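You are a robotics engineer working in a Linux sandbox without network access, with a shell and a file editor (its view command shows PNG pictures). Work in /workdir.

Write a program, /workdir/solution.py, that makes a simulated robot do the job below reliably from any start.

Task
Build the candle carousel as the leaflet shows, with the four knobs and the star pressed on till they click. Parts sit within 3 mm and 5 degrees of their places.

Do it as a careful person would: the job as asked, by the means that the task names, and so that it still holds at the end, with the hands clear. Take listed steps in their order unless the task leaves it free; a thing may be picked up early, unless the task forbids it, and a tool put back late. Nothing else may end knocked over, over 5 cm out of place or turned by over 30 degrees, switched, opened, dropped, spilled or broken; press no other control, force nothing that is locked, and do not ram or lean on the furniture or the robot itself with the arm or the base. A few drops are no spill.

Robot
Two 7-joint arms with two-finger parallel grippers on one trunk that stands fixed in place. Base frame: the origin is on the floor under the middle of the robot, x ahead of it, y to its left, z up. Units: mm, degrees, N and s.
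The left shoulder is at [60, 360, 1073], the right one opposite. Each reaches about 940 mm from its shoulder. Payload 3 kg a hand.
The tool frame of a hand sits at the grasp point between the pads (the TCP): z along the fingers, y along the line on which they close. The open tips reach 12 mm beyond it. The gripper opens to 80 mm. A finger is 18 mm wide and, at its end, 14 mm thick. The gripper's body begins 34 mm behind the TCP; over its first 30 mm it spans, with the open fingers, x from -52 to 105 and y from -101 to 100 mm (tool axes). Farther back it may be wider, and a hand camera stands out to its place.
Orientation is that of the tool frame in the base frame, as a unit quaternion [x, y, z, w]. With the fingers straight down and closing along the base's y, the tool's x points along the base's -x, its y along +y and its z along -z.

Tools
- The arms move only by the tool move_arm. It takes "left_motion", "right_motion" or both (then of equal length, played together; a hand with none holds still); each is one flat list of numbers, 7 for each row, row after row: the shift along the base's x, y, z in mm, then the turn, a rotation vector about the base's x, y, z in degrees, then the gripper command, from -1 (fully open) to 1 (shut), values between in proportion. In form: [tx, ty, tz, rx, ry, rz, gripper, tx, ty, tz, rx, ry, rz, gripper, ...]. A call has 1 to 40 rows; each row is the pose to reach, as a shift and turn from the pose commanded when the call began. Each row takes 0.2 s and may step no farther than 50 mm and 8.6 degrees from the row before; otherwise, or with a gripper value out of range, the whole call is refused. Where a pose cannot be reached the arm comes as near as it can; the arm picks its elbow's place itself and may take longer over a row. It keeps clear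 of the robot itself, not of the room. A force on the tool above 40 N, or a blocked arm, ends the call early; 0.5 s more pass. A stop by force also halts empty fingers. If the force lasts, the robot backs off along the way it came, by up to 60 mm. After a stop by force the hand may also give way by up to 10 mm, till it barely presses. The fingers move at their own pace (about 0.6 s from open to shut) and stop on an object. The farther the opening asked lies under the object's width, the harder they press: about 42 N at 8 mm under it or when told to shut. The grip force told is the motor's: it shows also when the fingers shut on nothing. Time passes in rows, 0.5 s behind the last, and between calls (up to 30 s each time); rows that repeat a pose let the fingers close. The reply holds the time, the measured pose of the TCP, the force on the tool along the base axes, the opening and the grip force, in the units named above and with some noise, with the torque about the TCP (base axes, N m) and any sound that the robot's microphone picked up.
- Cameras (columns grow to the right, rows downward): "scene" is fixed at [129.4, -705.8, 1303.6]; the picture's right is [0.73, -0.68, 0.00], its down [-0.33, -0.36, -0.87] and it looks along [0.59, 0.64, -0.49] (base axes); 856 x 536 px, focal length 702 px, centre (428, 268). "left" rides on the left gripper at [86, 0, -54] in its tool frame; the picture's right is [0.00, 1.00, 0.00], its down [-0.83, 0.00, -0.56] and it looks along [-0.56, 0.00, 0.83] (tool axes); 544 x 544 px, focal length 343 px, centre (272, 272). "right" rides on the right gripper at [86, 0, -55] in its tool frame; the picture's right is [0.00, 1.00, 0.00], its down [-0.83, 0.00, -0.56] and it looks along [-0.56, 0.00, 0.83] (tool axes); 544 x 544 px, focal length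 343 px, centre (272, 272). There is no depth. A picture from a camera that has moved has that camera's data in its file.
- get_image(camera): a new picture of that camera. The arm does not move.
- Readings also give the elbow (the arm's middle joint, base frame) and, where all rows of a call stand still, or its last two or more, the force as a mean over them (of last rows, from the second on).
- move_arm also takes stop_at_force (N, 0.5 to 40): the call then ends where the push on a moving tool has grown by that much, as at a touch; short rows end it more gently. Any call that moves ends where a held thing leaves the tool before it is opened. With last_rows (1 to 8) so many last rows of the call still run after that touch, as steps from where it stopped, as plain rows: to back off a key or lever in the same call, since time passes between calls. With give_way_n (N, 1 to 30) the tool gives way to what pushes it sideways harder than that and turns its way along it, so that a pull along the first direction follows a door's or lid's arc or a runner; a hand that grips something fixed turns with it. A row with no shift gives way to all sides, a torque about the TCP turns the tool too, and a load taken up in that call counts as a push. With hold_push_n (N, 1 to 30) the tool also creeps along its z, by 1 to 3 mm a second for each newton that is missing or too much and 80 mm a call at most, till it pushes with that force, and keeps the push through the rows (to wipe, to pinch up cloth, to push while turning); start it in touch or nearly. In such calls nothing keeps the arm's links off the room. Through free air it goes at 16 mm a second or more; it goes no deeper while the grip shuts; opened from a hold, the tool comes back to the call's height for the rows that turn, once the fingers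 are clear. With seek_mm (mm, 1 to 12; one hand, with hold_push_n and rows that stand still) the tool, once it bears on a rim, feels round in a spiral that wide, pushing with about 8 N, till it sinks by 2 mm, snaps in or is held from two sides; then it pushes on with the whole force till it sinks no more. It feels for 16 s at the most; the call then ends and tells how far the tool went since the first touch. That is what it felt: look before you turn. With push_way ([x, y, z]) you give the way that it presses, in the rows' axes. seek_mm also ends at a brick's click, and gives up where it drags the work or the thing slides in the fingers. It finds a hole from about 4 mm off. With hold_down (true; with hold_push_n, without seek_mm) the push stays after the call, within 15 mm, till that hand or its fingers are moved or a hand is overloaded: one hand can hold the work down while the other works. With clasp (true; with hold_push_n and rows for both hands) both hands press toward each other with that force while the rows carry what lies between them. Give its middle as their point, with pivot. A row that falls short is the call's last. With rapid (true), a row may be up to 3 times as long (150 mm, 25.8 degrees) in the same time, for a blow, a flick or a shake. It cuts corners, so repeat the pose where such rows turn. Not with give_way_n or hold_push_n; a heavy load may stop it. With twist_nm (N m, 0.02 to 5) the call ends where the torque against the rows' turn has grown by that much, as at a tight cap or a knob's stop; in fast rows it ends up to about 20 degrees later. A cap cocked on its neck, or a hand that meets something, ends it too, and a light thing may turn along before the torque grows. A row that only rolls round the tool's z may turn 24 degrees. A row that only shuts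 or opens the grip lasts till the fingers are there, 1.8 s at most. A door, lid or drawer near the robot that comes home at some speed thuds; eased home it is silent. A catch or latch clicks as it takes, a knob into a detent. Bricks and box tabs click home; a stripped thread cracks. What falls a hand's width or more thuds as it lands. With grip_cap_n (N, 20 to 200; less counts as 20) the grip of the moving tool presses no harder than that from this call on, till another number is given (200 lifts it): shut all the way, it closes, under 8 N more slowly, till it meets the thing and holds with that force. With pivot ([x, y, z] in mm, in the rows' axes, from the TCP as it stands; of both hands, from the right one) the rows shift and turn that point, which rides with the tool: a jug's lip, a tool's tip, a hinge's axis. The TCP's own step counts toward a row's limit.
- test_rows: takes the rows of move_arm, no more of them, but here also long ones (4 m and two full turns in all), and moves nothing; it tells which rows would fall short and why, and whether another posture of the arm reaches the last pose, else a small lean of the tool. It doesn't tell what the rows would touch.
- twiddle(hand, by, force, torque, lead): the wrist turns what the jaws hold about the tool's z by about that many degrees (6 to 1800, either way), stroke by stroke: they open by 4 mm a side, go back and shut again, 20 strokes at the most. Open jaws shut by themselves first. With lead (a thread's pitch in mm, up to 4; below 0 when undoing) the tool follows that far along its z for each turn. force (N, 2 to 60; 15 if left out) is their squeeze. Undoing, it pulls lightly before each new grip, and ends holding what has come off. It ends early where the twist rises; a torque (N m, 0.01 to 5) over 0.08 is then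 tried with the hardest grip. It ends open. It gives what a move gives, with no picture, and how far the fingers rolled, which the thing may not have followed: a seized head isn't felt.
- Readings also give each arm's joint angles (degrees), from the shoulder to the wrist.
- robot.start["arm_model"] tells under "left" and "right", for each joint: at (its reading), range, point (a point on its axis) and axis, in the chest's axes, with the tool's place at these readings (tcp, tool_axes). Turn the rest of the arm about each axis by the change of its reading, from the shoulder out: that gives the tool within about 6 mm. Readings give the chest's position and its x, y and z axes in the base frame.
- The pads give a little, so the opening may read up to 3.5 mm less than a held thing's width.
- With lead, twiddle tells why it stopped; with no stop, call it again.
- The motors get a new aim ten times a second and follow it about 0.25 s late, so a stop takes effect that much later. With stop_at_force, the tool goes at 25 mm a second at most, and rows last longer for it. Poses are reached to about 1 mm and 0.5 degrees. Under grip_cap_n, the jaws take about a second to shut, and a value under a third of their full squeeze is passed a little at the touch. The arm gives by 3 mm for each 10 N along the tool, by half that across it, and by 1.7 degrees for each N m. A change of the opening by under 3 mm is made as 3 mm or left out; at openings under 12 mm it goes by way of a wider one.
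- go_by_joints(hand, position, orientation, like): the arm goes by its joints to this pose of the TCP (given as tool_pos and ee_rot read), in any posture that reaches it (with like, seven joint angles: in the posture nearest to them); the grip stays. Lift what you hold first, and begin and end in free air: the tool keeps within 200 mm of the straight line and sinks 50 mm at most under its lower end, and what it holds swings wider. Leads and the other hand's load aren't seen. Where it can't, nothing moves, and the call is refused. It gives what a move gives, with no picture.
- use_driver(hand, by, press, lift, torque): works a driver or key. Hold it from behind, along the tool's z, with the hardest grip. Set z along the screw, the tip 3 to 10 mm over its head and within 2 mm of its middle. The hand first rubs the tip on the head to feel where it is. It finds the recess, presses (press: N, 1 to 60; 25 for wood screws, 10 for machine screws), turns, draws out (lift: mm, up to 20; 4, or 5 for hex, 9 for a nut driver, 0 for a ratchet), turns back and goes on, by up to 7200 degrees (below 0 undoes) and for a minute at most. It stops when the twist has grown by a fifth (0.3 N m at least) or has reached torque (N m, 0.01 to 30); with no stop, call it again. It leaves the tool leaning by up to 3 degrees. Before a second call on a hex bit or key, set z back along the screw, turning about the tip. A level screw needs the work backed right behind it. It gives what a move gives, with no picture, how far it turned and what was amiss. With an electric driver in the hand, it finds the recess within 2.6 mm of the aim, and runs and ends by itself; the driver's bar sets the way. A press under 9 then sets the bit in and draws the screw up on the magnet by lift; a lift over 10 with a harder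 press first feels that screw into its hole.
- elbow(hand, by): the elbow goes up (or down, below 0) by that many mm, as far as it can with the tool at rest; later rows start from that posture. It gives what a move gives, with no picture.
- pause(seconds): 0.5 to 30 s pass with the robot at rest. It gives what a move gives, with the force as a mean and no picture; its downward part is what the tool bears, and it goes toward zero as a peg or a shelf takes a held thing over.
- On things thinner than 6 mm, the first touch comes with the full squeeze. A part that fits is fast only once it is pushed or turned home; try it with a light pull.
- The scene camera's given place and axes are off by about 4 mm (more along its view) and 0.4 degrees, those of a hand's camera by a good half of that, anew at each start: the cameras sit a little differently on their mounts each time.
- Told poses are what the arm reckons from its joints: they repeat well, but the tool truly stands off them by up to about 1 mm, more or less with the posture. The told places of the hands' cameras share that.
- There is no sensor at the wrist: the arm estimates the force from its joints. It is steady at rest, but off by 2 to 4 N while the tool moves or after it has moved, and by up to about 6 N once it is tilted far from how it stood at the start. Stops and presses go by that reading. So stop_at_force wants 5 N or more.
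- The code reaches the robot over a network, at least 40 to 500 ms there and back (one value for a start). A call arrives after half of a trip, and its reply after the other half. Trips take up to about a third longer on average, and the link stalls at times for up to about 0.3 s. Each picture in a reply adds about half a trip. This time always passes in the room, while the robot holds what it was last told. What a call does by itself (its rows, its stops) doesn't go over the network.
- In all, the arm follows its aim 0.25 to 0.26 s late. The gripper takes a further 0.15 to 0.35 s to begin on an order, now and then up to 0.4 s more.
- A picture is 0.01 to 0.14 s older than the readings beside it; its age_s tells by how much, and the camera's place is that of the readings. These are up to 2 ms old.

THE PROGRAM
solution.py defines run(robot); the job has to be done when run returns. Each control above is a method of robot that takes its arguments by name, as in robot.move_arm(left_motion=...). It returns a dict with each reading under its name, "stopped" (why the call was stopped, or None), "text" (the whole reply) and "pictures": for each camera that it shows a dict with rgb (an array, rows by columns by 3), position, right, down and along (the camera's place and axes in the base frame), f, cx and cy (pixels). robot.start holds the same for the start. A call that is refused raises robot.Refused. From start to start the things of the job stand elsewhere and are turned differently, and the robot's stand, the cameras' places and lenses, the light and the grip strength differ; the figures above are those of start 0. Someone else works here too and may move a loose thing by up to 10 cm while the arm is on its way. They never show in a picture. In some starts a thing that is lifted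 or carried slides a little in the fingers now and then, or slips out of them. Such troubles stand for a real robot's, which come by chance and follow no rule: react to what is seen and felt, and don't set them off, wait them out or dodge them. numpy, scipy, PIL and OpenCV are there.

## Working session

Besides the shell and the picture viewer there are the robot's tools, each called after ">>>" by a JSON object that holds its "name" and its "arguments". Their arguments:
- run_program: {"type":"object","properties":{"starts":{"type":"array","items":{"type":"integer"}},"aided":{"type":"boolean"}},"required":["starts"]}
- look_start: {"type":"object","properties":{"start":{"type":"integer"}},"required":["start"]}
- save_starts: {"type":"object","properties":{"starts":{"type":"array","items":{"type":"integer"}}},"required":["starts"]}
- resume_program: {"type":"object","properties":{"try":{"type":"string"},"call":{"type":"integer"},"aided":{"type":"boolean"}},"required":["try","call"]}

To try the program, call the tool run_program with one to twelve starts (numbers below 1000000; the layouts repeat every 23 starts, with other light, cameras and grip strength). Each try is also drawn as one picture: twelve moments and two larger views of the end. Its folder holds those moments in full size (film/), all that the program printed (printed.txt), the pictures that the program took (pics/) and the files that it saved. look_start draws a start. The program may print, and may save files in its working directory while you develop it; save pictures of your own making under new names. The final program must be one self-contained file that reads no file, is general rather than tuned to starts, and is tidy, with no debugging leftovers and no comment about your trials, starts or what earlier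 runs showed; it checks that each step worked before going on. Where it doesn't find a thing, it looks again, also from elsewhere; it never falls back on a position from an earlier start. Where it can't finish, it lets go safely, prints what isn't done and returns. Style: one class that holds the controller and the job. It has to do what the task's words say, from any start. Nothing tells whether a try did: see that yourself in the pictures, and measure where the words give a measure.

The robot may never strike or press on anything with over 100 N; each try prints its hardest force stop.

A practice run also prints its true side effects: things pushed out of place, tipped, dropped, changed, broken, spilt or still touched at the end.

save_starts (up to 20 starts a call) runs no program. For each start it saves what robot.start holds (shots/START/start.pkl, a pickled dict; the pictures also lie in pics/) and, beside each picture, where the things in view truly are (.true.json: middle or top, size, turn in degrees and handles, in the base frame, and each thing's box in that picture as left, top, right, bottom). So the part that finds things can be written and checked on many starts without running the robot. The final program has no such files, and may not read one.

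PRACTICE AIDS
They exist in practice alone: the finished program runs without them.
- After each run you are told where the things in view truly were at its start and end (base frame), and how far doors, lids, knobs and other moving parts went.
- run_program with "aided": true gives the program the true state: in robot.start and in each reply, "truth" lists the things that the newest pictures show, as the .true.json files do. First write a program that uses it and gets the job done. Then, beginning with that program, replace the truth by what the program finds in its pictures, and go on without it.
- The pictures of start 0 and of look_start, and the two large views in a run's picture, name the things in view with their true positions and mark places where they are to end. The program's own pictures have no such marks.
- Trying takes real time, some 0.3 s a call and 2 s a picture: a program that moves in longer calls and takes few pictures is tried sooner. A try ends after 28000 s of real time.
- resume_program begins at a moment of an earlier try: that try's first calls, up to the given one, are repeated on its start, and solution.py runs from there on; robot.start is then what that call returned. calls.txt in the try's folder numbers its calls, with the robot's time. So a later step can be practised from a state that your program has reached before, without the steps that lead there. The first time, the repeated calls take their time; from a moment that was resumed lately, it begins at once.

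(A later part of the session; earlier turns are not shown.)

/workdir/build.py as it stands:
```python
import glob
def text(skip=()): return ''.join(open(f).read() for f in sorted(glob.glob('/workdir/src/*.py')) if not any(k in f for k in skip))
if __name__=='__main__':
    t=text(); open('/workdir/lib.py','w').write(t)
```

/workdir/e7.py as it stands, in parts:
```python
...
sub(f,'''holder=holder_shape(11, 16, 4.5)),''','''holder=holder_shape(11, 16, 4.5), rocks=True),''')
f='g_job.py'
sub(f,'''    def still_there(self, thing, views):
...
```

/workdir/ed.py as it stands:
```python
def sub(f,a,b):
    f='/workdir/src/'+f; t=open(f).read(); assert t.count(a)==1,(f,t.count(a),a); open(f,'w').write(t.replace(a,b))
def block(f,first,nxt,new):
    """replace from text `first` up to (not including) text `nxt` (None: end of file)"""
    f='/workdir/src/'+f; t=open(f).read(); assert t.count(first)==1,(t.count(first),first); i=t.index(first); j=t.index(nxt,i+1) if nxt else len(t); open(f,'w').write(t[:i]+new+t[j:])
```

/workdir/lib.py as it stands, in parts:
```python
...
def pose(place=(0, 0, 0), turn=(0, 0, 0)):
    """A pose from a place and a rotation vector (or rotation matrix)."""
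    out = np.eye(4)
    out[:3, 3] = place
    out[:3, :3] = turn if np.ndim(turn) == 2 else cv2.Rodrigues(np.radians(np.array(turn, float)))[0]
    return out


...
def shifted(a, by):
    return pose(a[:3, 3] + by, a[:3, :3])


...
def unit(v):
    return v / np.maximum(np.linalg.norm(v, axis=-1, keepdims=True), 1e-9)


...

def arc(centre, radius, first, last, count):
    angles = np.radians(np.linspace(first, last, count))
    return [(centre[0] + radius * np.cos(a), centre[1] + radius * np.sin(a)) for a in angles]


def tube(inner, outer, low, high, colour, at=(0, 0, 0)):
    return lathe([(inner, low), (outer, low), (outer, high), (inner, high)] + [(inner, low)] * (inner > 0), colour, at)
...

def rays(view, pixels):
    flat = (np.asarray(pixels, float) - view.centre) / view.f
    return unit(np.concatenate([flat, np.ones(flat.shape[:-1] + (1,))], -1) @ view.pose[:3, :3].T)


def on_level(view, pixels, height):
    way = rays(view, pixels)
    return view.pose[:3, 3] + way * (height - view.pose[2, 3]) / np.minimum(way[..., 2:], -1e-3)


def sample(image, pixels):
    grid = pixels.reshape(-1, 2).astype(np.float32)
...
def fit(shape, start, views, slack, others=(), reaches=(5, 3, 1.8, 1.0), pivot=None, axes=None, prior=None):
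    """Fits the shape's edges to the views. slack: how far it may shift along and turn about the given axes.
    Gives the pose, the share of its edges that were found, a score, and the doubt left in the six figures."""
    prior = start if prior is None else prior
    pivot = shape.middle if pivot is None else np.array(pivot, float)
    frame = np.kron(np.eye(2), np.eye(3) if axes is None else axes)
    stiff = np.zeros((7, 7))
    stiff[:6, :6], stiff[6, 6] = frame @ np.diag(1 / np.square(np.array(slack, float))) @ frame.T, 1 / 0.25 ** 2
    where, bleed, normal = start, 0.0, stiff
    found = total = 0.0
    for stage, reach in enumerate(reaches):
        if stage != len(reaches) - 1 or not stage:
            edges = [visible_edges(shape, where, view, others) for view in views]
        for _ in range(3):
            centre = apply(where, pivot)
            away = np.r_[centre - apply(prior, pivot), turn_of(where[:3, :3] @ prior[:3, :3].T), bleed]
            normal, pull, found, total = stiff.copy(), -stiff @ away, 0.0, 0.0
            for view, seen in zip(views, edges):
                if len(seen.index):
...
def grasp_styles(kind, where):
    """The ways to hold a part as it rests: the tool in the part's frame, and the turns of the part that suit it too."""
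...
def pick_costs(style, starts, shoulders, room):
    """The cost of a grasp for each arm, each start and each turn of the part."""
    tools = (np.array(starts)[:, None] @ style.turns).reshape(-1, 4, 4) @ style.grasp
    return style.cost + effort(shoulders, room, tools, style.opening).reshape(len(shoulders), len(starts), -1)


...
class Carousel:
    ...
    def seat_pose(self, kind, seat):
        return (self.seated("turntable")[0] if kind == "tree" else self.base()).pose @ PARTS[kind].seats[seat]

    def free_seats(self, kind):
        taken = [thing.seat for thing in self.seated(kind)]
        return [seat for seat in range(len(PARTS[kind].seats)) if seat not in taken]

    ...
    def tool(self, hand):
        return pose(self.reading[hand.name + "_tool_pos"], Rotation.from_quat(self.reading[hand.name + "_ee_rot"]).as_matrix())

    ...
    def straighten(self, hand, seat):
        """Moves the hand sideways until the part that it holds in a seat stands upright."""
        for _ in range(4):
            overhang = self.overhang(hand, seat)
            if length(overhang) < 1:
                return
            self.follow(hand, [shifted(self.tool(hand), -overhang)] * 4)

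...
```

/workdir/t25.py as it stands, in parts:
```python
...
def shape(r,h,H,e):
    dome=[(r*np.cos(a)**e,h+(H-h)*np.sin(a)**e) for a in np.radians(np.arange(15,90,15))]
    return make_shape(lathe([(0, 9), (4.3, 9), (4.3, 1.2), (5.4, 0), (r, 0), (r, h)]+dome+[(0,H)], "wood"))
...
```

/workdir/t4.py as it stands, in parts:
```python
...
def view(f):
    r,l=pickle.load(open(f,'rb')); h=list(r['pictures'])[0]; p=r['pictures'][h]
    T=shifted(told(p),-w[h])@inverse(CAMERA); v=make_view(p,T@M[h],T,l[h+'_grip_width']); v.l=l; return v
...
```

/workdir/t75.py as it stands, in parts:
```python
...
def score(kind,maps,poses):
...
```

```bash
cd /workdir && cat src/f_room.py
```

```text
# ---------------------------------------------------------------- the table as a map of heights

MAP_LOW, MAP_STEP, MAP_SIZE = np.array([400.0, -780.0]), 1.5, np.array([500, 1100])


def cells(points):
    """Row and column in the map."""
    index = np.clip(np.round((points[..., :2] - MAP_LOW) / MAP_STEP).astype(np.int32), 0, MAP_SIZE - 1)
    return index[..., 1], index[..., 0]


def disc(radius):
    return cv2.getStructuringElement(cv2.MORPH_ELLIPSE, (2 * int(radius / MAP_STEP) + 1,) * 2)


def depth_in(mask):
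    return np.minimum(cv2.distanceTransform(mask.astype(np.uint8), cv2.DIST_L2, 5), 200) * MAP_STEP


def place_of(rows, columns):
    return MAP_LOW + MAP_STEP * np.stack([columns, rows], -1)


def level(where, yaw=0.0):
    """A pose stood flat on the table, and turned by yaw."""
    return standing((*where[:2, 3], TABLE), heading(where[:3, 0]) + yaw)


def read_table(views, before):
    """The heights of mats, risers and leaflet, where mats and table lie bare, and the area of the table.
    The leaflet is read only once, before parts that are put up in front of it can hide it."""
    def layer(colour, height, least=0.5):
        return (colour_volume(views, (), colour, (*MAP_LOW, height), (*MAP_SIZE, 1), MAP_STEP)[0] > least).astype(np.uint8)

    def large(mask, area=15000):
        outlines = cv2.findContours(mask, cv2.RETR_EXTERNAL, cv2.CHAIN_APPROX_SIMPLE)[0]
        return [outline for outline in outlines if cv2.contourArea(outline) * MAP_STEP ** 2 > area]

    blue = cv2.morphologyEx(layer("blue", TABLE + MAT), cv2.MORPH_OPEN, disc(4))
    wood = cv2.morphologyEx(layer("table", TABLE, 0.4), cv2.MORPH_OPEN, disc(6))
    mats, table = np.zeros_like(blue), np.zeros_like(blue)
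    for outline in large(cv2.morphologyEx(blue, cv2.MORPH_CLOSE, disc(16))):
        cv2.fillConvexPoly(mats, np.round(cv2.boxPoints(cv2.minAreaRect(outline))).astype(np.int32), 1)
    for outline in large(cv2.morphologyEx(wood | mats, cv2.MORPH_CLOSE, disc(8))):
        cv2.fillConvexPoly(table, cv2.convexHull(outline), 1)
    risers = cv2.morphologyEx(layer("table", TABLE + 2 * MAT) * (depth_in(mats) > 6), cv2.MORPH_OPEN, disc(3))
    risers = cv2.drawContours(np.zeros_like(mats), large(risers, 480), -1, 1, cv2.FILLED)
    floor = TABLE + MAT * (mats + cv2.dilate(risers, disc(2)))

    white = cv2.morphologyEx(layer("white", TABLE + 2), cv2.MORPH_OPEN, disc(4))
    white[:, :cells(np.array([860.0, 0.0]))[1]] = 0
    behind = np.cumsum(np.maximum.accumulate(cv2.dilate(white, np.ones((21, 3), np.uint8)), axis=1), axis=1)
    leaflet = TABLE + np.minimum(2.2 * MAP_STEP * behind, 210)
    leaflet = leaflet if before.leaflet is None else before.leaflet
    return Record(floor=np.maximum(floor, leaflet).astype(np.float32), leaflet=leaflet, table=table > 0,
                  bare=np.where(mats, blue, wood * (depth_in(1 - mats) > 4)) > 0)


def height_map(floor, placed):
    """The floor with (shape, pose) pairs on it. What overhangs counts as solid down to the floor."""
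    top = floor.copy()
    for shape, where in placed:
        points = apply(where, np.vstack([shape.skin, shape.point]))
        np.maximum.at(top, cells(points), points[:, 2].astype(np.float32))
    return cv2.morphologyEx(top, cv2.MORPH_CLOSE, np.ones((7, 7), np.uint8))


def free_spots(bare, top, radius, start, near):
    """Places on bare mat or table with room for a part, spread out round its start and round another point.
    Each has a price: a short way and ground to spare are better."""
    depth, spots = depth_in(bare), []
    rows, columns = np.nonzero(depth > radius + 12)
    places = np.column_stack([place_of(rows, columns), top[rows, columns]])
    for aim in [start] * 4 + [near] * 18:
        if len(places):
            spots.append(places[np.linalg.norm(places[:, :2] - aim, axis=1).argmin()])
            places = places[np.linalg.norm(places - spots[-1], axis=1) > 45]
    return [(spot, length(spot[:2] - start) / 250 + max(40 - depth[cells(spot)], 0) / 15) for spot in spots]


# ---------------------------------------------------------------- room and reach for the hand

def frustum(near, far, step):
    """Points on a block between two rectangles (x from, x to, y from, y to, z), without its far face."""
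    near, far, points = np.array(near, float), np.array(far, float), []
    for share in np.linspace(0, 1, int(abs(far[4] - near[4]) / step) + 2):
        x0, x1, y0, y1, z = near + share * (far - near)
        xs, ys = (np.linspace(a, b, int((b - a) / step) + 2) for a, b in ((x0, x1), (y0, y1)))
        points += [(x, y, z) for x in xs for y in ys if not share or x in (xs[0], xs[-1]) or y in (ys[0], ys[-1])]
    return np.array(points)


@lru_cache(None)
def hand_points(opening):
    """Points on the fingers, the gripper's body, its camera and the wrist, in the tool frame."""
    finger = np.vstack([frustum((-10, 10, 0, 14, 12), (-10, 10, 0, 15, -7), 4),
                        frustum((-10, 10, 7, 15, -7), (-11, 11, 7, 27, -33), 5)]) + (0, opening / 2, 0)
    wrist = [(*radius * toward(a)[:2], z) for z, radius in zip(range(-100, -260, -14), [46] * 4 + [60] * 8)
             for a in range(0, 360, 12)]
    return np.vstack([finger, finger * (1, -1, 1), wrist,
                      frustum((-22, 22, -101, 101, -33), (-33, 33, -103, 103, -100), 7),
                      frustum((-53, -22, -16, 16, -45), (-53, -22, -16, 16, -90), 6),
                      frustum((70, 90, -22, 22, -43), (70, 106, -22, 22, -58), 6),
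                      frustum((26, 106, -22, 22, -58), (26, 100, -22, 22, -90), 7)]).astype(np.float32)


def spread(tools, points):
    """The points at each of many poses."""
    tools = np.asarray(tools, np.float32)
    return points.astype(np.float32) @ tools[:, :3, :3].transpose(0, 2, 1) + tools[:, None, :3, 3]


def arm_points(shoulder, tools):
    """For each tool pose, points on the underside of the wrist's housing and the forearm, with the elbow up."""
    z = tools[:, :3, 2]
    bend = tools[:, :3, 3] - 207 * z
    back = unit(unit(shoulder - bend) + 0.45 * UP)
    across = unit(np.cross(z, back))
    centres = [bend + 88 * np.cross(across, z) + aside * across + behind * back
               for aside, behind in ((-70, 0), (0, 0), (70, 0), (0, 110), (70, 110), (0, 220))]
    bowl = [radius * toward(azimuth) - depth * UP for radius, depth, step in ((0, 66, 360), (28, 58, 45), (55, 38, 24))
            for azimuth in range(0, 360, step)]
    return (np.stack(centres, 1)[:, :, None] + bowl).reshape(len(tools), -1, 3)


def room_over(top, shunned=()):
    """A height map with, for levels 3 mm apart, the sideways gap (in quarter mm) to whatever stands higher.
    shunned: tool poses that should not be used again if there are others."""
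    gaps = [cv2.convertScaleAbs(depth_in(top <= TABLE + 1 + 3 * k), alpha=4) for k in range(75)]
    return Record(top=top, gaps=np.array(gaps), shunned=shunned)


def side_room(room, world):
    """For each set of points, the gap between them and whatever stands higher than they do."""
    rows, columns = cells(world)
    above = (world[..., 2] - room.top[rows, columns]).min(1) > 0.6
    levels = np.clip(np.ceil((world[..., 2] - TABLE - 1) / 3).astype(np.int32), 0, len(room.gaps) - 1)
    return above * (room.gaps[levels, rows, columns].min(1) / 4 - 1)


def hand_turn(azimuth, tilt):
    """The fingers point along the azimuth, tilted from straight down; above 0 the camera is underneath."""
    return pose(turn=(0, 0, azimuth)) @ pose(turn=(0, -tilt, 0)) @ DOWN


def wrist_of(shoulder, tools):
    """For tool poses: how far the wrist is from the shoulder, and how far the hand is twisted outward."""
    x, z, place = tools[..., :3, 0], tools[..., :3, 2], tools[..., :3, 3] - shoulder
    flange = place - 207 * z
    stretch = np.linalg.norm(flange - 88 * unit(flange - (flange * z).sum(-1, keepdims=True) * z), axis=-1)
    level = x + x[..., 2:] / (1.001 - z[..., 2:]) * (z - UP)
    twist = np.degrees(np.arctan2(-level[..., 1], -level[..., 0]) - np.arctan2(flange[..., 1], flange[..., 0]))
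    return stretch, wrap(-np.sign(shoulder[1]) * twist - 45) + 45


def strain(shoulder, tools):
    """How awkward tool poses are for an arm and its camera: 0 at ease, infinite out of reach."""
    stretch, twist = wrist_of(shoulder, tools)
    outward = (tools[..., :2, 2] * unit(tools[..., :2, 3] - shoulder[:2])).sum(-1)
    cost = (np.maximum(stretch - 675, 0) / 20) ** 2 + (np.maximum(abs(twist - 20) - 30, 0) / 110) ** 2
    cost += 4 * (1 + tools[..., 2, 2]) + 2 * (tools[..., 2, 0] < -0.6)
    return np.where((stretch < 712) & (abs(twist - 45) < 150) & (outward < 0.68) & (tools[..., 2, 2] < -0.15), cost, np.inf)


def tightness(gap):
    return np.where(gap > 1.5, (np.maximum(11 - gap, 0) / 5) ** 2, np.inf)


def effort(shoulders, room, tools, opening):
    """For each arm and tool pose, how awkward and how tight it is."""
    cost = np.array([strain(shoulder, tools) for shoulder in shoulders])
    gap = np.where(np.isfinite(cost).any(0), np.inf, 0)
    for points in (hand_points(opening)[::9], hand_points(opening)):
        live = gap > 1.5
        if live.any():
            gap[live] = side_room(room, spread(tools[live], points))
    cost += tightness(gap)
    for shoulder, arm_cost in zip(shoulders, cost):
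        live = np.isfinite(arm_cost)
        if live.any():
            arm_cost[live] += tightness(side_room(room, arm_points(shoulder, tools[live])) / 3 - 3)
    for tool in room.shunned:
        cost += 1.5 * (np.linalg.norm((tools - tool) * (100, 100, 100, 2), axis=(1, 2)) < 45)
        cost += 0.6 * (np.linalg.norm((tools - tool)[:, :2, 3], axis=1) < 6)
    return cost


def between(a, b, step, turn_step=7.5):
    """Poses on the straight way from a to b, without a."""
    turn = turn_of(b[:3, :3] @ a[:3, :3].T)
    count = int(max(length(b[:3, 3] - a[:3, 3]) / step, length(turn) / turn_step)) + 1
    return [pose(a[:3, 3] + share * (b[:3, 3] - a[:3, 3]), pose(turn=share * turn)[:3, :3] @ a[:3, :3])
            for share in np.arange(1, count + 1) / count]


def swept(shoulder, a, b):
    """Poses from a to b that twist the hand the way round that the wrist allows."""
    leans = [swing(-UP, end[:3, 2]) for end in (a, b)]
    first, last = (heading(-(pose(turn=-lean) @ end)[:3, 0]) for lean, end in zip(leans, (a, b)))
    twist = -np.sign(shoulder[1]) * (wrist_of(shoulder, b)[1] - wrist_of(shoulder, a)[1])
    twist += wrap(last - first - twist)
    count = int(max(length(b[:3, 3] - a[:3, 3]) / 30, (abs(twist) + length(leans[1] - leans[0])) / 7.5)) + 1
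    return [pose(a[:3, 3] + share * (b[:3, 3] - a[:3, 3]), leans[0] + share * (leans[1] - leans[0]))
            @ hand_turn(first + share * twist, 0) for share in np.linspace(0, 1, count + 1)]


def lifts(shoulder, top, tools, points, margin=14.0):
    """How far each tool pose has to rise for the points and the arm to pass over everything."""
    world = np.concatenate([spread(tools, points), arm_points(shoulder, tools)], axis=1)
    return np.maximum((cv2.dilate(top, disc(margin + 4))[cells(world)] - world[..., 2]).max(1) + margin, 0)


def route(shoulder, top, a, b, points):
    """A way from a that first rises, then sinks, and passes over everything. It ends over b if b is not in the clear."""
    tools = np.array(swept(shoulder, a, b))
    need = lifts(shoulder, top, tools, points) + tools[:, 2, 3]
    end = pose((*b[:2, 3], need[-1]), b[:3, :3])
    need = ndimage.maximum_filter1d(need, 3)
    tools[:, 2, 3] = np.minimum(np.maximum.accumulate(need), np.maximum.accumulate(need[::-1])[::-1])
    stops = [a, tools[0], *tools, tools[-1], end]
    return [tool for here, there in zip(stops, stops[1:]) for tool in between(here, there, 36, 7.6)]


def outlooks(shoulder, top, point):
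    """Two poses from which an arm's camera sees a point well from different sides, and their cost."""
    tools = np.array([pose(point) @ hand_turn(azimuth, tilt) @ pose((0, 0, -65))
                      for azimuth, tilt in product(range(0, 360, 15), (-20, 0, 12, 24, 36))])
    rise = lifts(shoulder, top, tools, hand_points(80))
    tools[:, 2, 3] += rise
    eyes = unit((tools @ CAMERA)[:, :3, 3] - point)
    sight = point + eyes[:, None] * np.arange(30, 150, 4.0)[:, None]
    blocked = (cv2.dilate(top, disc(7))[cells(sight)] > sight[..., 2]).any(1)
    cost = strain(shoulder, tools) + rise / 25 + 5 * blocked
    pairs = cost[:, None] + cost + np.where(eyes @ eyes.T < 0.8, 0, 20)
    return Record(cost=pairs.min(), tools=tools[list(np.unravel_index(pairs.argmin(), pairs.shape))])


# ---------------------------------------------------------------- choosing grasps

@lru_cache(None)
def turns_about(count):
    return np.array([standing((0, 0, 0), 360 * k / count) for k in range(count)])


def roll_of(kind, where):
    """How far a lying part is rolled about its own axis; 0 if it is round."""
    return 90 - heading(where[2]) if PARTS[kind].period else 0


def grasp_styles(kind, where):
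    """The ways to hold a part as it rests: the tool in the part's frame, and the turns of the part that suit it too."""
    this, tipped, rolled, styles = PARTS[kind], angle(where[:3, 2], UP), roll_of(kind, where), []
    lying = tipped > 45 and bool(this.lying) and not 50 < rolled % 180 < 130
    for hold in this.lying if lying else [this.upright]:
        frame = standing(hold.at, -rolled) @ pose(turn=(-tipped, 0, 0)) if lying else pose(hold.at)
        deepest = apply(where, hold.at)[2] - apply(where, this.shape.skin)[:, 2].min() - 1.3 if lying else np.inf
        for azimuth, tilt, dip, aside in product(hold.azimuths, hold.tilts, hold.dips, hold.asides):
            turn = hand_turn(azimuth, tilt)
            grasp = frame @ shifted(turn, (aside, 0, 12 * abs(turn[2, 2]) + 10 * abs(turn[2, 0]) - min(dip, deepest)))
            for gap in (8.0, 4.5):
                opening = int(hold.width + 2 * gap)
                if distance(this.shape, apply(grasp, hand_points(opening))).min() > 0.7:
                    styles.append(Record(grasp=grasp, width=hold.width, opening=opening, turns=turns_about(hold.turns),
                                         lying=lying, spare=max(min(dip, deepest) - hold.dips[-1], 3),
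                                         cost=hold.price + (gap < 8) + 0.3 * (hold.dips[0] - dip + abs(aside))))
    return styles


def pick_costs(style, starts, shoulders, room):
    """The cost of a grasp for each arm, each start and each turn of the part."""
    tools = (np.array(starts)[:, None] @ style.turns).reshape(-1, 4, 4) @ style.grasp
    return style.cost + effort(shoulders, room, tools, style.opening).reshape(len(shoulders), len(starts), -1)


def access(kind, starts, shoulders, room):
    """For each of some starts that rest alike, the cost of the easiest grasp."""
    return np.min([pick_costs(style, starts, shoulders, room).min((0, 2)) for style in grasp_styles(kind, starts[0])], axis=0)


def best_moves(kind, starts, goals, shoulders, room):
    """For each of some starts that rest alike, the cheapest move to one of the goals, each a (pose, price, seat).
    A star that lies flat is held too weakly to be carried over the carousel, so it is stood up first."""
    best = [Record(cost=np.inf) for _ in starts]
    if not (starts and goals):
        return best
    ends, prices = np.array([goal[0] for goal in goals]), np.array([goal[1] for goal in goals])
    for style in grasp_styles(kind, starts[0]):
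        picks = pick_costs(style, starts, shoulders, room)
        if not np.isfinite(picks).any():
            continue
        puts = effort(shoulders, room, ends @ style.grasp, style.opening) + prices
        if kind == "star" and style.lying:
            puts[:, [seat is not None for _, _, seat in goals]] = np.inf
        for arm, i in np.ndindex(picks.shape[:2]):
            cost = picks[arm, i].min() + puts[arm].min()
            if cost < best[i].cost:
                start, (goal, _, seat) = starts[i] @ style.turns[picks[arm, i].argmin()], goals[puts[arm].argmin()]
                best[i] = Record(cost=cost, arm=arm, style=style, start=start, goal=goal, seat=seat)
    return best


def set_downs(kind, rests, onward, leans, turns):
    """Goals for setting a part down on its way, from (pose, price) pairs and the onward move from each.
    It may be let go leaning a little."""
    shape = PARTS[kind].shape
    return [(shifted(rest @ turn @ resting(shape, lean), drop * UP), price + move.cost + 3 + lean / 10 + drop / 2, None)
            for (rest, price), move in zip(rests, onward) if move.cost < np.inf
            for turn, lean, drop in product(turns_about(turns), leans, (0, 3.5, 7) if kind == "knob" else (0, 3.5))]


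def cheapest(options):
    return min(options, key=lambda option: option.cost)


def plan(kind, start, goals, spots, shoulders, room, later=None):
    """The next move for a part: to one of the goals, or else to a spot from which it gets there more easily.
    later: the room that there will be when its turn comes, if that is not now."""
    def best(ends):
        return best_moves(kind, [start], ends, shoulders, room)[0]

    def by_way_of(rests, leans, turns):
        onward = best_moves(kind, [rest for rest, _ in rests], goals, shoulders, later or room)
        return set_downs(kind, rests, onward, leans, turns)

    this, move, stands = PARTS[kind], best([] if later else goals), []
    if move.cost > 7 and this.topples is not None:
        stands = by_way_of([(standing(spot), price) for spot, price in spots], {0, this.topples / 2, this.topples}, 24)
        move = cheapest([move, best(stands)])
    if move.cost > 10 and this.lying:
        goals, flat = goals + stands[::5], resting(this.shape, this.tilts[len(this.tilts) // 2], roll_of(kind, start))
        rests = [(standing(spot, yaw) @ flat, price) for spot, price in spots[::3] for yaw in range(0, 360, 30)]
        move = cheapest([move, best(by_way_of(rests, {0}, 1))])
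    return move


def tools_behind(skin, way):
    """Tool poses with the shut fingers just behind a part that is to be pushed one way, and the price of each."""
    skin = skin[abs((skin - skin.mean(0)) @ np.cross(way, UP)) < 22]
    low, high, tools, prices = skin[:, 2].min(), skin[:, 2].max(), [], []
    for azimuth, tilt in product(range(0, 360, 30), (0, -32, 32)):
        turn = hand_turn(azimuth, tilt)
        tips = apply(turn, fingers(0).skin)
        for height in np.arange(low + 2.5, high - 3, 2.0):
            lift = (height - tips[:, 2].min()) * UP
            face, foot = skin[skin[:, 2] > height + 1], tips[tips[:, 2] + lift[2] < high + 1]
            place = (face.mean(0) - foot.mean(0)) * (1, 1, 0)
            place += way * ((face @ way).min() - ((foot + place) @ way).max() - 4)
            tools += [shifted(turn, place + lift + aside * np.cross(way, UP)) for aside in (0, -6, 6)]
            prices += [(height - low) / 5 + aside for aside in (0, 1.5, 1.5)]
    return np.array(tools), np.array(prices)


def plan_shove(kind, start, table, shoulders, room):
    """A push with the shut fingers that gets a part out of a corner: the arm, the first tool pose and the shift."""
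    skin, options = apply(start, PARTS[kind].shape.skin), [Record(cost=np.inf)]
    inland, in_open = depth_in(table), np.minimum(depth_in(room.top < TABLE + 50), 120)
    shifts = [far * toward(azimuth) for azimuth, far in product(range(0, 360, 20), (22, 40))]
    for shift, onward in zip(shifts, access(kind, [shifted(start, 0.75 * shift) for shift in shifts], shoulders, room)):
        path = skin + shift * np.linspace(0, 1, 9)[:, None, None] + 2 * UP
        blocked, end = (room.top[cells(path)] > path[..., 2]).mean(1), cells(path[-1])
        if blocked.max() > blocked[0] + 0.01 or blocked[-1] > 0.01 or inland[end].min() < 20:
            continue
        tools, prices = tools_behind(skin, unit(shift))
        cost = prices + np.max([effort(shoulders, room, pose(share * shift) @ tools, 0) for share in (0, 0.5, 1)], axis=0)
        cost += min(onward, 20) - min(side_room(room, path[-1:])[0], 30) / 6 - in_open[end].min() / 10 - length(shift) / 20
        arm, best = np.unravel_index(cost.argmin(), cost.shape)
        options.append(Record(cost=cost.min(), arm=arm, tool=tools[best], shift=shift))
    return cheapest(options)
```

```bash
cd /workdir && cp -r src src_ctx12 && python - <<'E'
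from ed import sub
sub('g_job.py','''        """Moves the hand sideways until the part that it holds in a seat stands upright."""''','''        """Moves the hand sideways until the part that it holds in a seat stands upright.
        Each move stays a little short, as the arm creeps on after it."""''')
sub('g_job.py','shifted(self.tool(hand), -overhang)','shifted(self.tool(hand), -0.8 * overhang)')
E
python build.py; cp lib.py solution.py; python -m pyflakes solution.py 2>&1 | head; awk 'length>125{print FILENAME": "FNR": "length}' solution.py; python - <<'E'
import ast,re,collections
src=open('/workdir/solution.py').read()
t=ast.parse(src)
names=[n.name for n in ast.walk(t) if isinstance(n,ast.FunctionDef)]
for n in names:
    if len(re.findall(r'\b'+n+r'\b',src))<2: print('unused',n)
for n in ast.walk(t):
    if isinstance(n,ast.FunctionDef):
        body=ast.unparse(n)
        used={x.id for x in ast.walk(n) if isinstance(x,ast.Name)}
        for a in n.args.args:
            if a.arg not in used and a.arg!='self': print('unused arg',n.name,a.arg)
        st={x.id for x in ast.walk(n) if isinstance(x,ast.Name) and isinstance(x.ctx,ast.Store)}
        ld={x.id for x in ast.walk(n) if isinstance(x,ast.Name) and isinstance(x.ctx,ast.Load)}
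        for s in st-ld-{'_'}: print('unused local',n.name,s)
for n in t.body:
    if isinstance(n,ast.Assign):
        for x in ast.walk(n.targets[0]):
            if isinstance(x,ast.Name) and len(re.findall(r'\b'+x.id+r'\b',src))<2: print('unused const',x.id)
print(sum(isinstance(n,ast.ClassDef) for n in t.body),'class')
E
```

```text
python3.13: No module named pyflakes
solution.py: 1122: 126
solution.py: 1298: 127
solution.py: 1309: 127
unused arc
unused on_level
unused __init__
1 class
```

```bash
cd /workdir && grep -ln "on_level\|\barc(" harness.py sv.py t48.py ana.py raw.py rawlib.py; for n in 1122 1298 1309; do sed -n "${n}p" solution.py; done; awk 'length>120' solution.py | wc -l; grep -n "doubt" src/d_vision.py src/e_search.py src/f_room.py; grep -n "\.doubt\b" src/g_job.py harness.py | grep -v "self.doubt("
```

```text
    return np.min([pick_costs(style, starts, shoulders, room).min((0, 2)) for style in grasp_styles(kind, starts[0])], axis=0)
            later.things += [Record(kind=name, pose=later.seat_pose(name, seat), seat=seat) for seat in later.free_seats(name)]
        return pose(self.reading[hand.name + "_tool_pos"], Rotation.from_quat(self.reading[hand.name + "_ee_rot"]).as_matrix())
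32
src/d_vision.py:130:    Gives the pose, the share of its edges that were found, a score, and the doubt left in the six figures."""
src/d_vision.py:156:    doubt = np.sqrt(np.diag(frame.T @ np.linalg.inv(normal)[:6, :6] @ frame))
src/d_vision.py:157:    return Record(pose=where, share=found / max(total, 30.0), score=found - 0.3 * total, seen=total, doubt=doubt)
```

```bash
cd /workdir && python - <<'E'
from ed import sub
sub('b_shapes.py','''def arc(centre, radius, first, last, count):
    angles = np.radians(np.linspace(first, last, count))
    return [(centre[0] + radius * np.cos(a), centre[1] + radius * np.sin(a)) for a in angles]


''','')
sub('d_vision.py','''def on_level(view, pixels, height):
    way = rays(view, pixels)
    return view.pose[:3, 3] + way * (height - view.pose[2, 3]) / np.minimum(way[..., 2:], -1e-3)


''','')
sub('d_vision.py','''    Gives the pose, the share of its edges that were found, a score, and the doubt left in the six figures."""''','''    Gives the pose, how much of its edges should be seen, the share of that which was found, and a score."""''')
sub('d_vision.py','''    doubt = np.sqrt(np.diag(frame.T @ np.linalg.inv(normal)[:6, :6] @ frame))
''','')
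sub('d_vision.py',''', seen=total, doubt=doubt)''',''', seen=total)''')
sub('d_vision.py','''    where, bleed, normal = start, 0.0, stiff
    found = total = 0.0
''','''    where, bleed, found, total = start, 0.0, 0.0, 0.0
''')
sub('f_room.py','''    return np.min([pick_costs(style, starts, shoulders, room).min((0, 2)) for style in grasp_styles(kind, starts[0])], axis=0)''','''    costs = [pick_costs(style, starts, shoulders, room).min((0, 2)) for style in grasp_styles(kind, starts[0])]
    return np.min(costs, axis=0)''')
sub('g_job.py','''            later.things += [Record(kind=name, pose=later.seat_pose(name, seat), seat=seat) for seat in later.free_seats(name)]''','''            for seat in later.free_seats(name):
                later.things.append(Record(kind=name, pose=later.seat_pose(name, seat), seat=seat))''')
sub('g_job.py','''        return pose(self.reading[hand.name + "_tool_pos"], Rotation.from_quat(self.reading[hand.name + "_ee_rot"]).as_matrix())''','''        turn = Rotation.from_quat(self.reading[hand.name + "_ee_rot"]).as_matrix()
        return pose(self.reading[hand.name + "_tool_pos"], turn)''')
E
python build.py; cp lib.py solution.py
cat > chk.py <<'E'
import ast,re
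src=open('/workdir/solution.py').read()
t=ast.parse(src)
for n in ast.walk(t):
    if isinstance(n,ast.FunctionDef) and len(re.findall(r'\b'+n.name+r'\b',src))<2: print('unused',n.name)
loads={x.attr for x in ast.walk(t) if isinstance(x,ast.Attribute) and isinstance(x.ctx,ast.Load)}
for n in ast.walk(t):
    if isinstance(n,ast.Call) and getattr(n.func,'id','')=='Record':
        for k in n.keywords:
            if k.arg and k.arg not in loads: print('unused field',k.arg,n.lineno)
    if isinstance(n,ast.Attribute) and isinstance(n.ctx,ast.Store) and n.attr not in loads: print('unused attr',n.attr,n.lineno)
nl={x.id for x in ast.walk(t) if isinstance(x,ast.Name) and isinstance(x.ctx,ast.Load)}
for n in t.body:
    if isinstance(n,ast.FunctionDef) and n.name not in nl: print('never called',n.name)
    if isinstance(n,(ast.Import,ast.ImportFrom)):
        for a in n.names:
            if (a.asname or a.name) not in nl: print('unused import',a.name)
E
python chk.py; awk 'length>120{print FNR": "length}' solution.py | tr '\n' ' '
```

```text
unused rays
unused __init__
never called rays
never called run
266: 121 272: 121 308: 124 314: 123 354: 122 366: 124 436: 124 669: 124 678: 123 738: 121 792: 123 797: 125 801: 124 824: 123 830: 121 866: 123 995: 124 1047: 121 1198: 122 1199: 123 1366: 122 1470: 123 1525: 125 1567: 121 1650: 124 1667: 125 1688: 121 1779: 122 1932: 122 
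```

```bash
cd /workdir && python - <<'E'
from ed import sub
sub('d_vision.py','''def rays(view, pixels):
    flat = (np.asarray(pixels, float) - view.centre) / view.f
    return unit(np.concatenate([flat, np.ones(flat.shape[:-1] + (1,))], -1) @ view.pose[:3, :3].T)


''','')
E
python build.py; cp lib.py solution.py; cp lib.py lib_before_wrap.py; python chk.py; awk 'length>120{print FILENAME":"$0}' src/*.py
```

```text
unused __init__
never called run
src/c_parts.py:    return make_shape(lathe([(4.5, 1.5), (6, 0), (48.6, 0), (48.6, 6), (4.5, 6)], "white"), tube(4.5, 10, 6, 26, "wood"),
src/c_parts.py:    crown = [(0, 13), (12.5, 13), (12.5, 23), (7, 25.5), (10, 25.5), (10, 33), (3.75, 37), (7.4, 37), (0.4, 54), (0, 54)]
src/c_parts.py:    shape = make_shape(lathe([(0, 9), (2.9, 9), (2.9, 1.2), (4.1, 0), (7.3, 0), (7.8, 0.5), (7.8, 12.7), (0, 18)], "brass"),
src/c_parts.py:def grip(at, width, dip, turns=24, azimuths=(0,), tilts=(-45, -32, -20, -10, 0, 10, 18, 25, 30, 34), asides=(0,), price=0):
src/c_parts.py:    "base": part(base_shape(), None, [np.eye(4)], 0, grip((0, 0, 29), 23.5, 8, 4, (0, 22, 45, 67)), period=90, lean=0.02),
src/c_parts.py:    "brace": part(brace_shape(), "pillar", [standing((0, 0, 129), 45)], 60, grip((42, 0, 4), 15, (10, 6, 2.5), 4, (0, 180)),
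src/d_vision.py:    seen = np.vstack([sample(cv2.merge(tones(view.rgb)[:2]), pixels[sample(view.free, pixels) * in_frame(view, pixels) > 0])
src/e_search.py:        score = np.mean([volumes[colour][cells[:, None] + inside].mean(1) - volumes[colour][cells[:, None] + beside].mean(1)
src/e_search.py:    """Likely poses of a flat part that leans on the carousel: random poses, of which the best are varied less and less."""
src/e_search.py:    """A pose that nearly rests on the floor, made to rest on it. On level ground a part takes one of its known tilts."""
src/e_search.py:    return [(shape, where) for shape, where in others if length(apply(where, shape.middle) - point) < shape.radius + reach]
src/e_search.py:    return cv2.dilate(ground.table.astype(np.uint8), disc(5))[cells(point)] and ground.floor[cells(point)] <= TABLE + 2 * MAT
src/e_search.py:    """Those candidates of a search whose edges fit and that are none of the known (shape, pose) pairs, the surest first."""
src/e_search.py:    return confirm(kind, tilts, search(kind, tilts, views, known, *box, 2 * count + 4), views, known, ground, floor, count)
src/e_search.py:        return find(kind, (0, 25, 60, 90, 120, 155), views, known, ground, floor, 1, box_around(place, 125, TABLE + 185))
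src/f_room.py:        return (colour_volume(views, (), colour, (*MAP_LOW, height), (*MAP_SIZE, 1), MAP_STEP)[0] > least).astype(np.uint8)
src/f_room.py:    return np.where((stretch < 712) & (abs(twist - 45) < 150) & (outward < 0.68) & (tools[..., 2, 2] < -0.15), cost, np.inf)
src/f_room.py:    """A way from a that first rises, then sinks, and passes over everything. It ends over b if b is not in the clear."""
src/f_room.py:        cost = prices + np.max([effort(shoulders, room, pose(share * shift) @ tools, 0) for share in (0, 0.5, 1)], axis=0)
src/f_room.py:        cost += min(onward, 20) - min(side_room(room, path[-1:])[0], 30) / 6 - in_open[end].min() / 10 - length(shift) / 20
src/g_job.py:        """Takes a hand out of the way, in a plain posture: over many moves an arm wanders to where its joints run out."""
src/g_job.py:                found.sort(key=lambda result: sum(length((result.pose - thing.pose)[:3, 3]) < 20 for thing in self.doubted)
src/g_job.py:            result = fit(this.shape, start, [view], slack, (), (7, 4, 2, 1.0), apply(inverse(start), view.tool[:3, 3]), axes)
src/g_job.py:        result = max((fit(shape, frame @ standing((0, 0, 0), yaw), views, (0.8, 0.8, 0.5, 0.5, 0.5, 6 if spins else 0.7),
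src/g_job.py:        self.things.append(Record(kind=kind, pose=set_upright(where) if angle(where[:3, 2], UP) < 25 else where, seat=None))
src/g_job.py:                self.feel_to(hand, shifted(self.tool(hand), -(force + 10) * UP), slow_from=50, force=max(force - bearing, 5))
src/g_job.py:        """Puts the held part on its seat, with a new look at both before each try. The last tries aim a little aside."""
src/g_job.py:        return plan(thing.kind, thing.pose, goals, self.spots_for(thing, top), self.shoulders, room_over(top, self.tried),
src/g_job.py:        undone = self.unfinished() + [f"{thing.kind} (not quite home)" for thing in self.assembly()[1:] if not thing.home]
```

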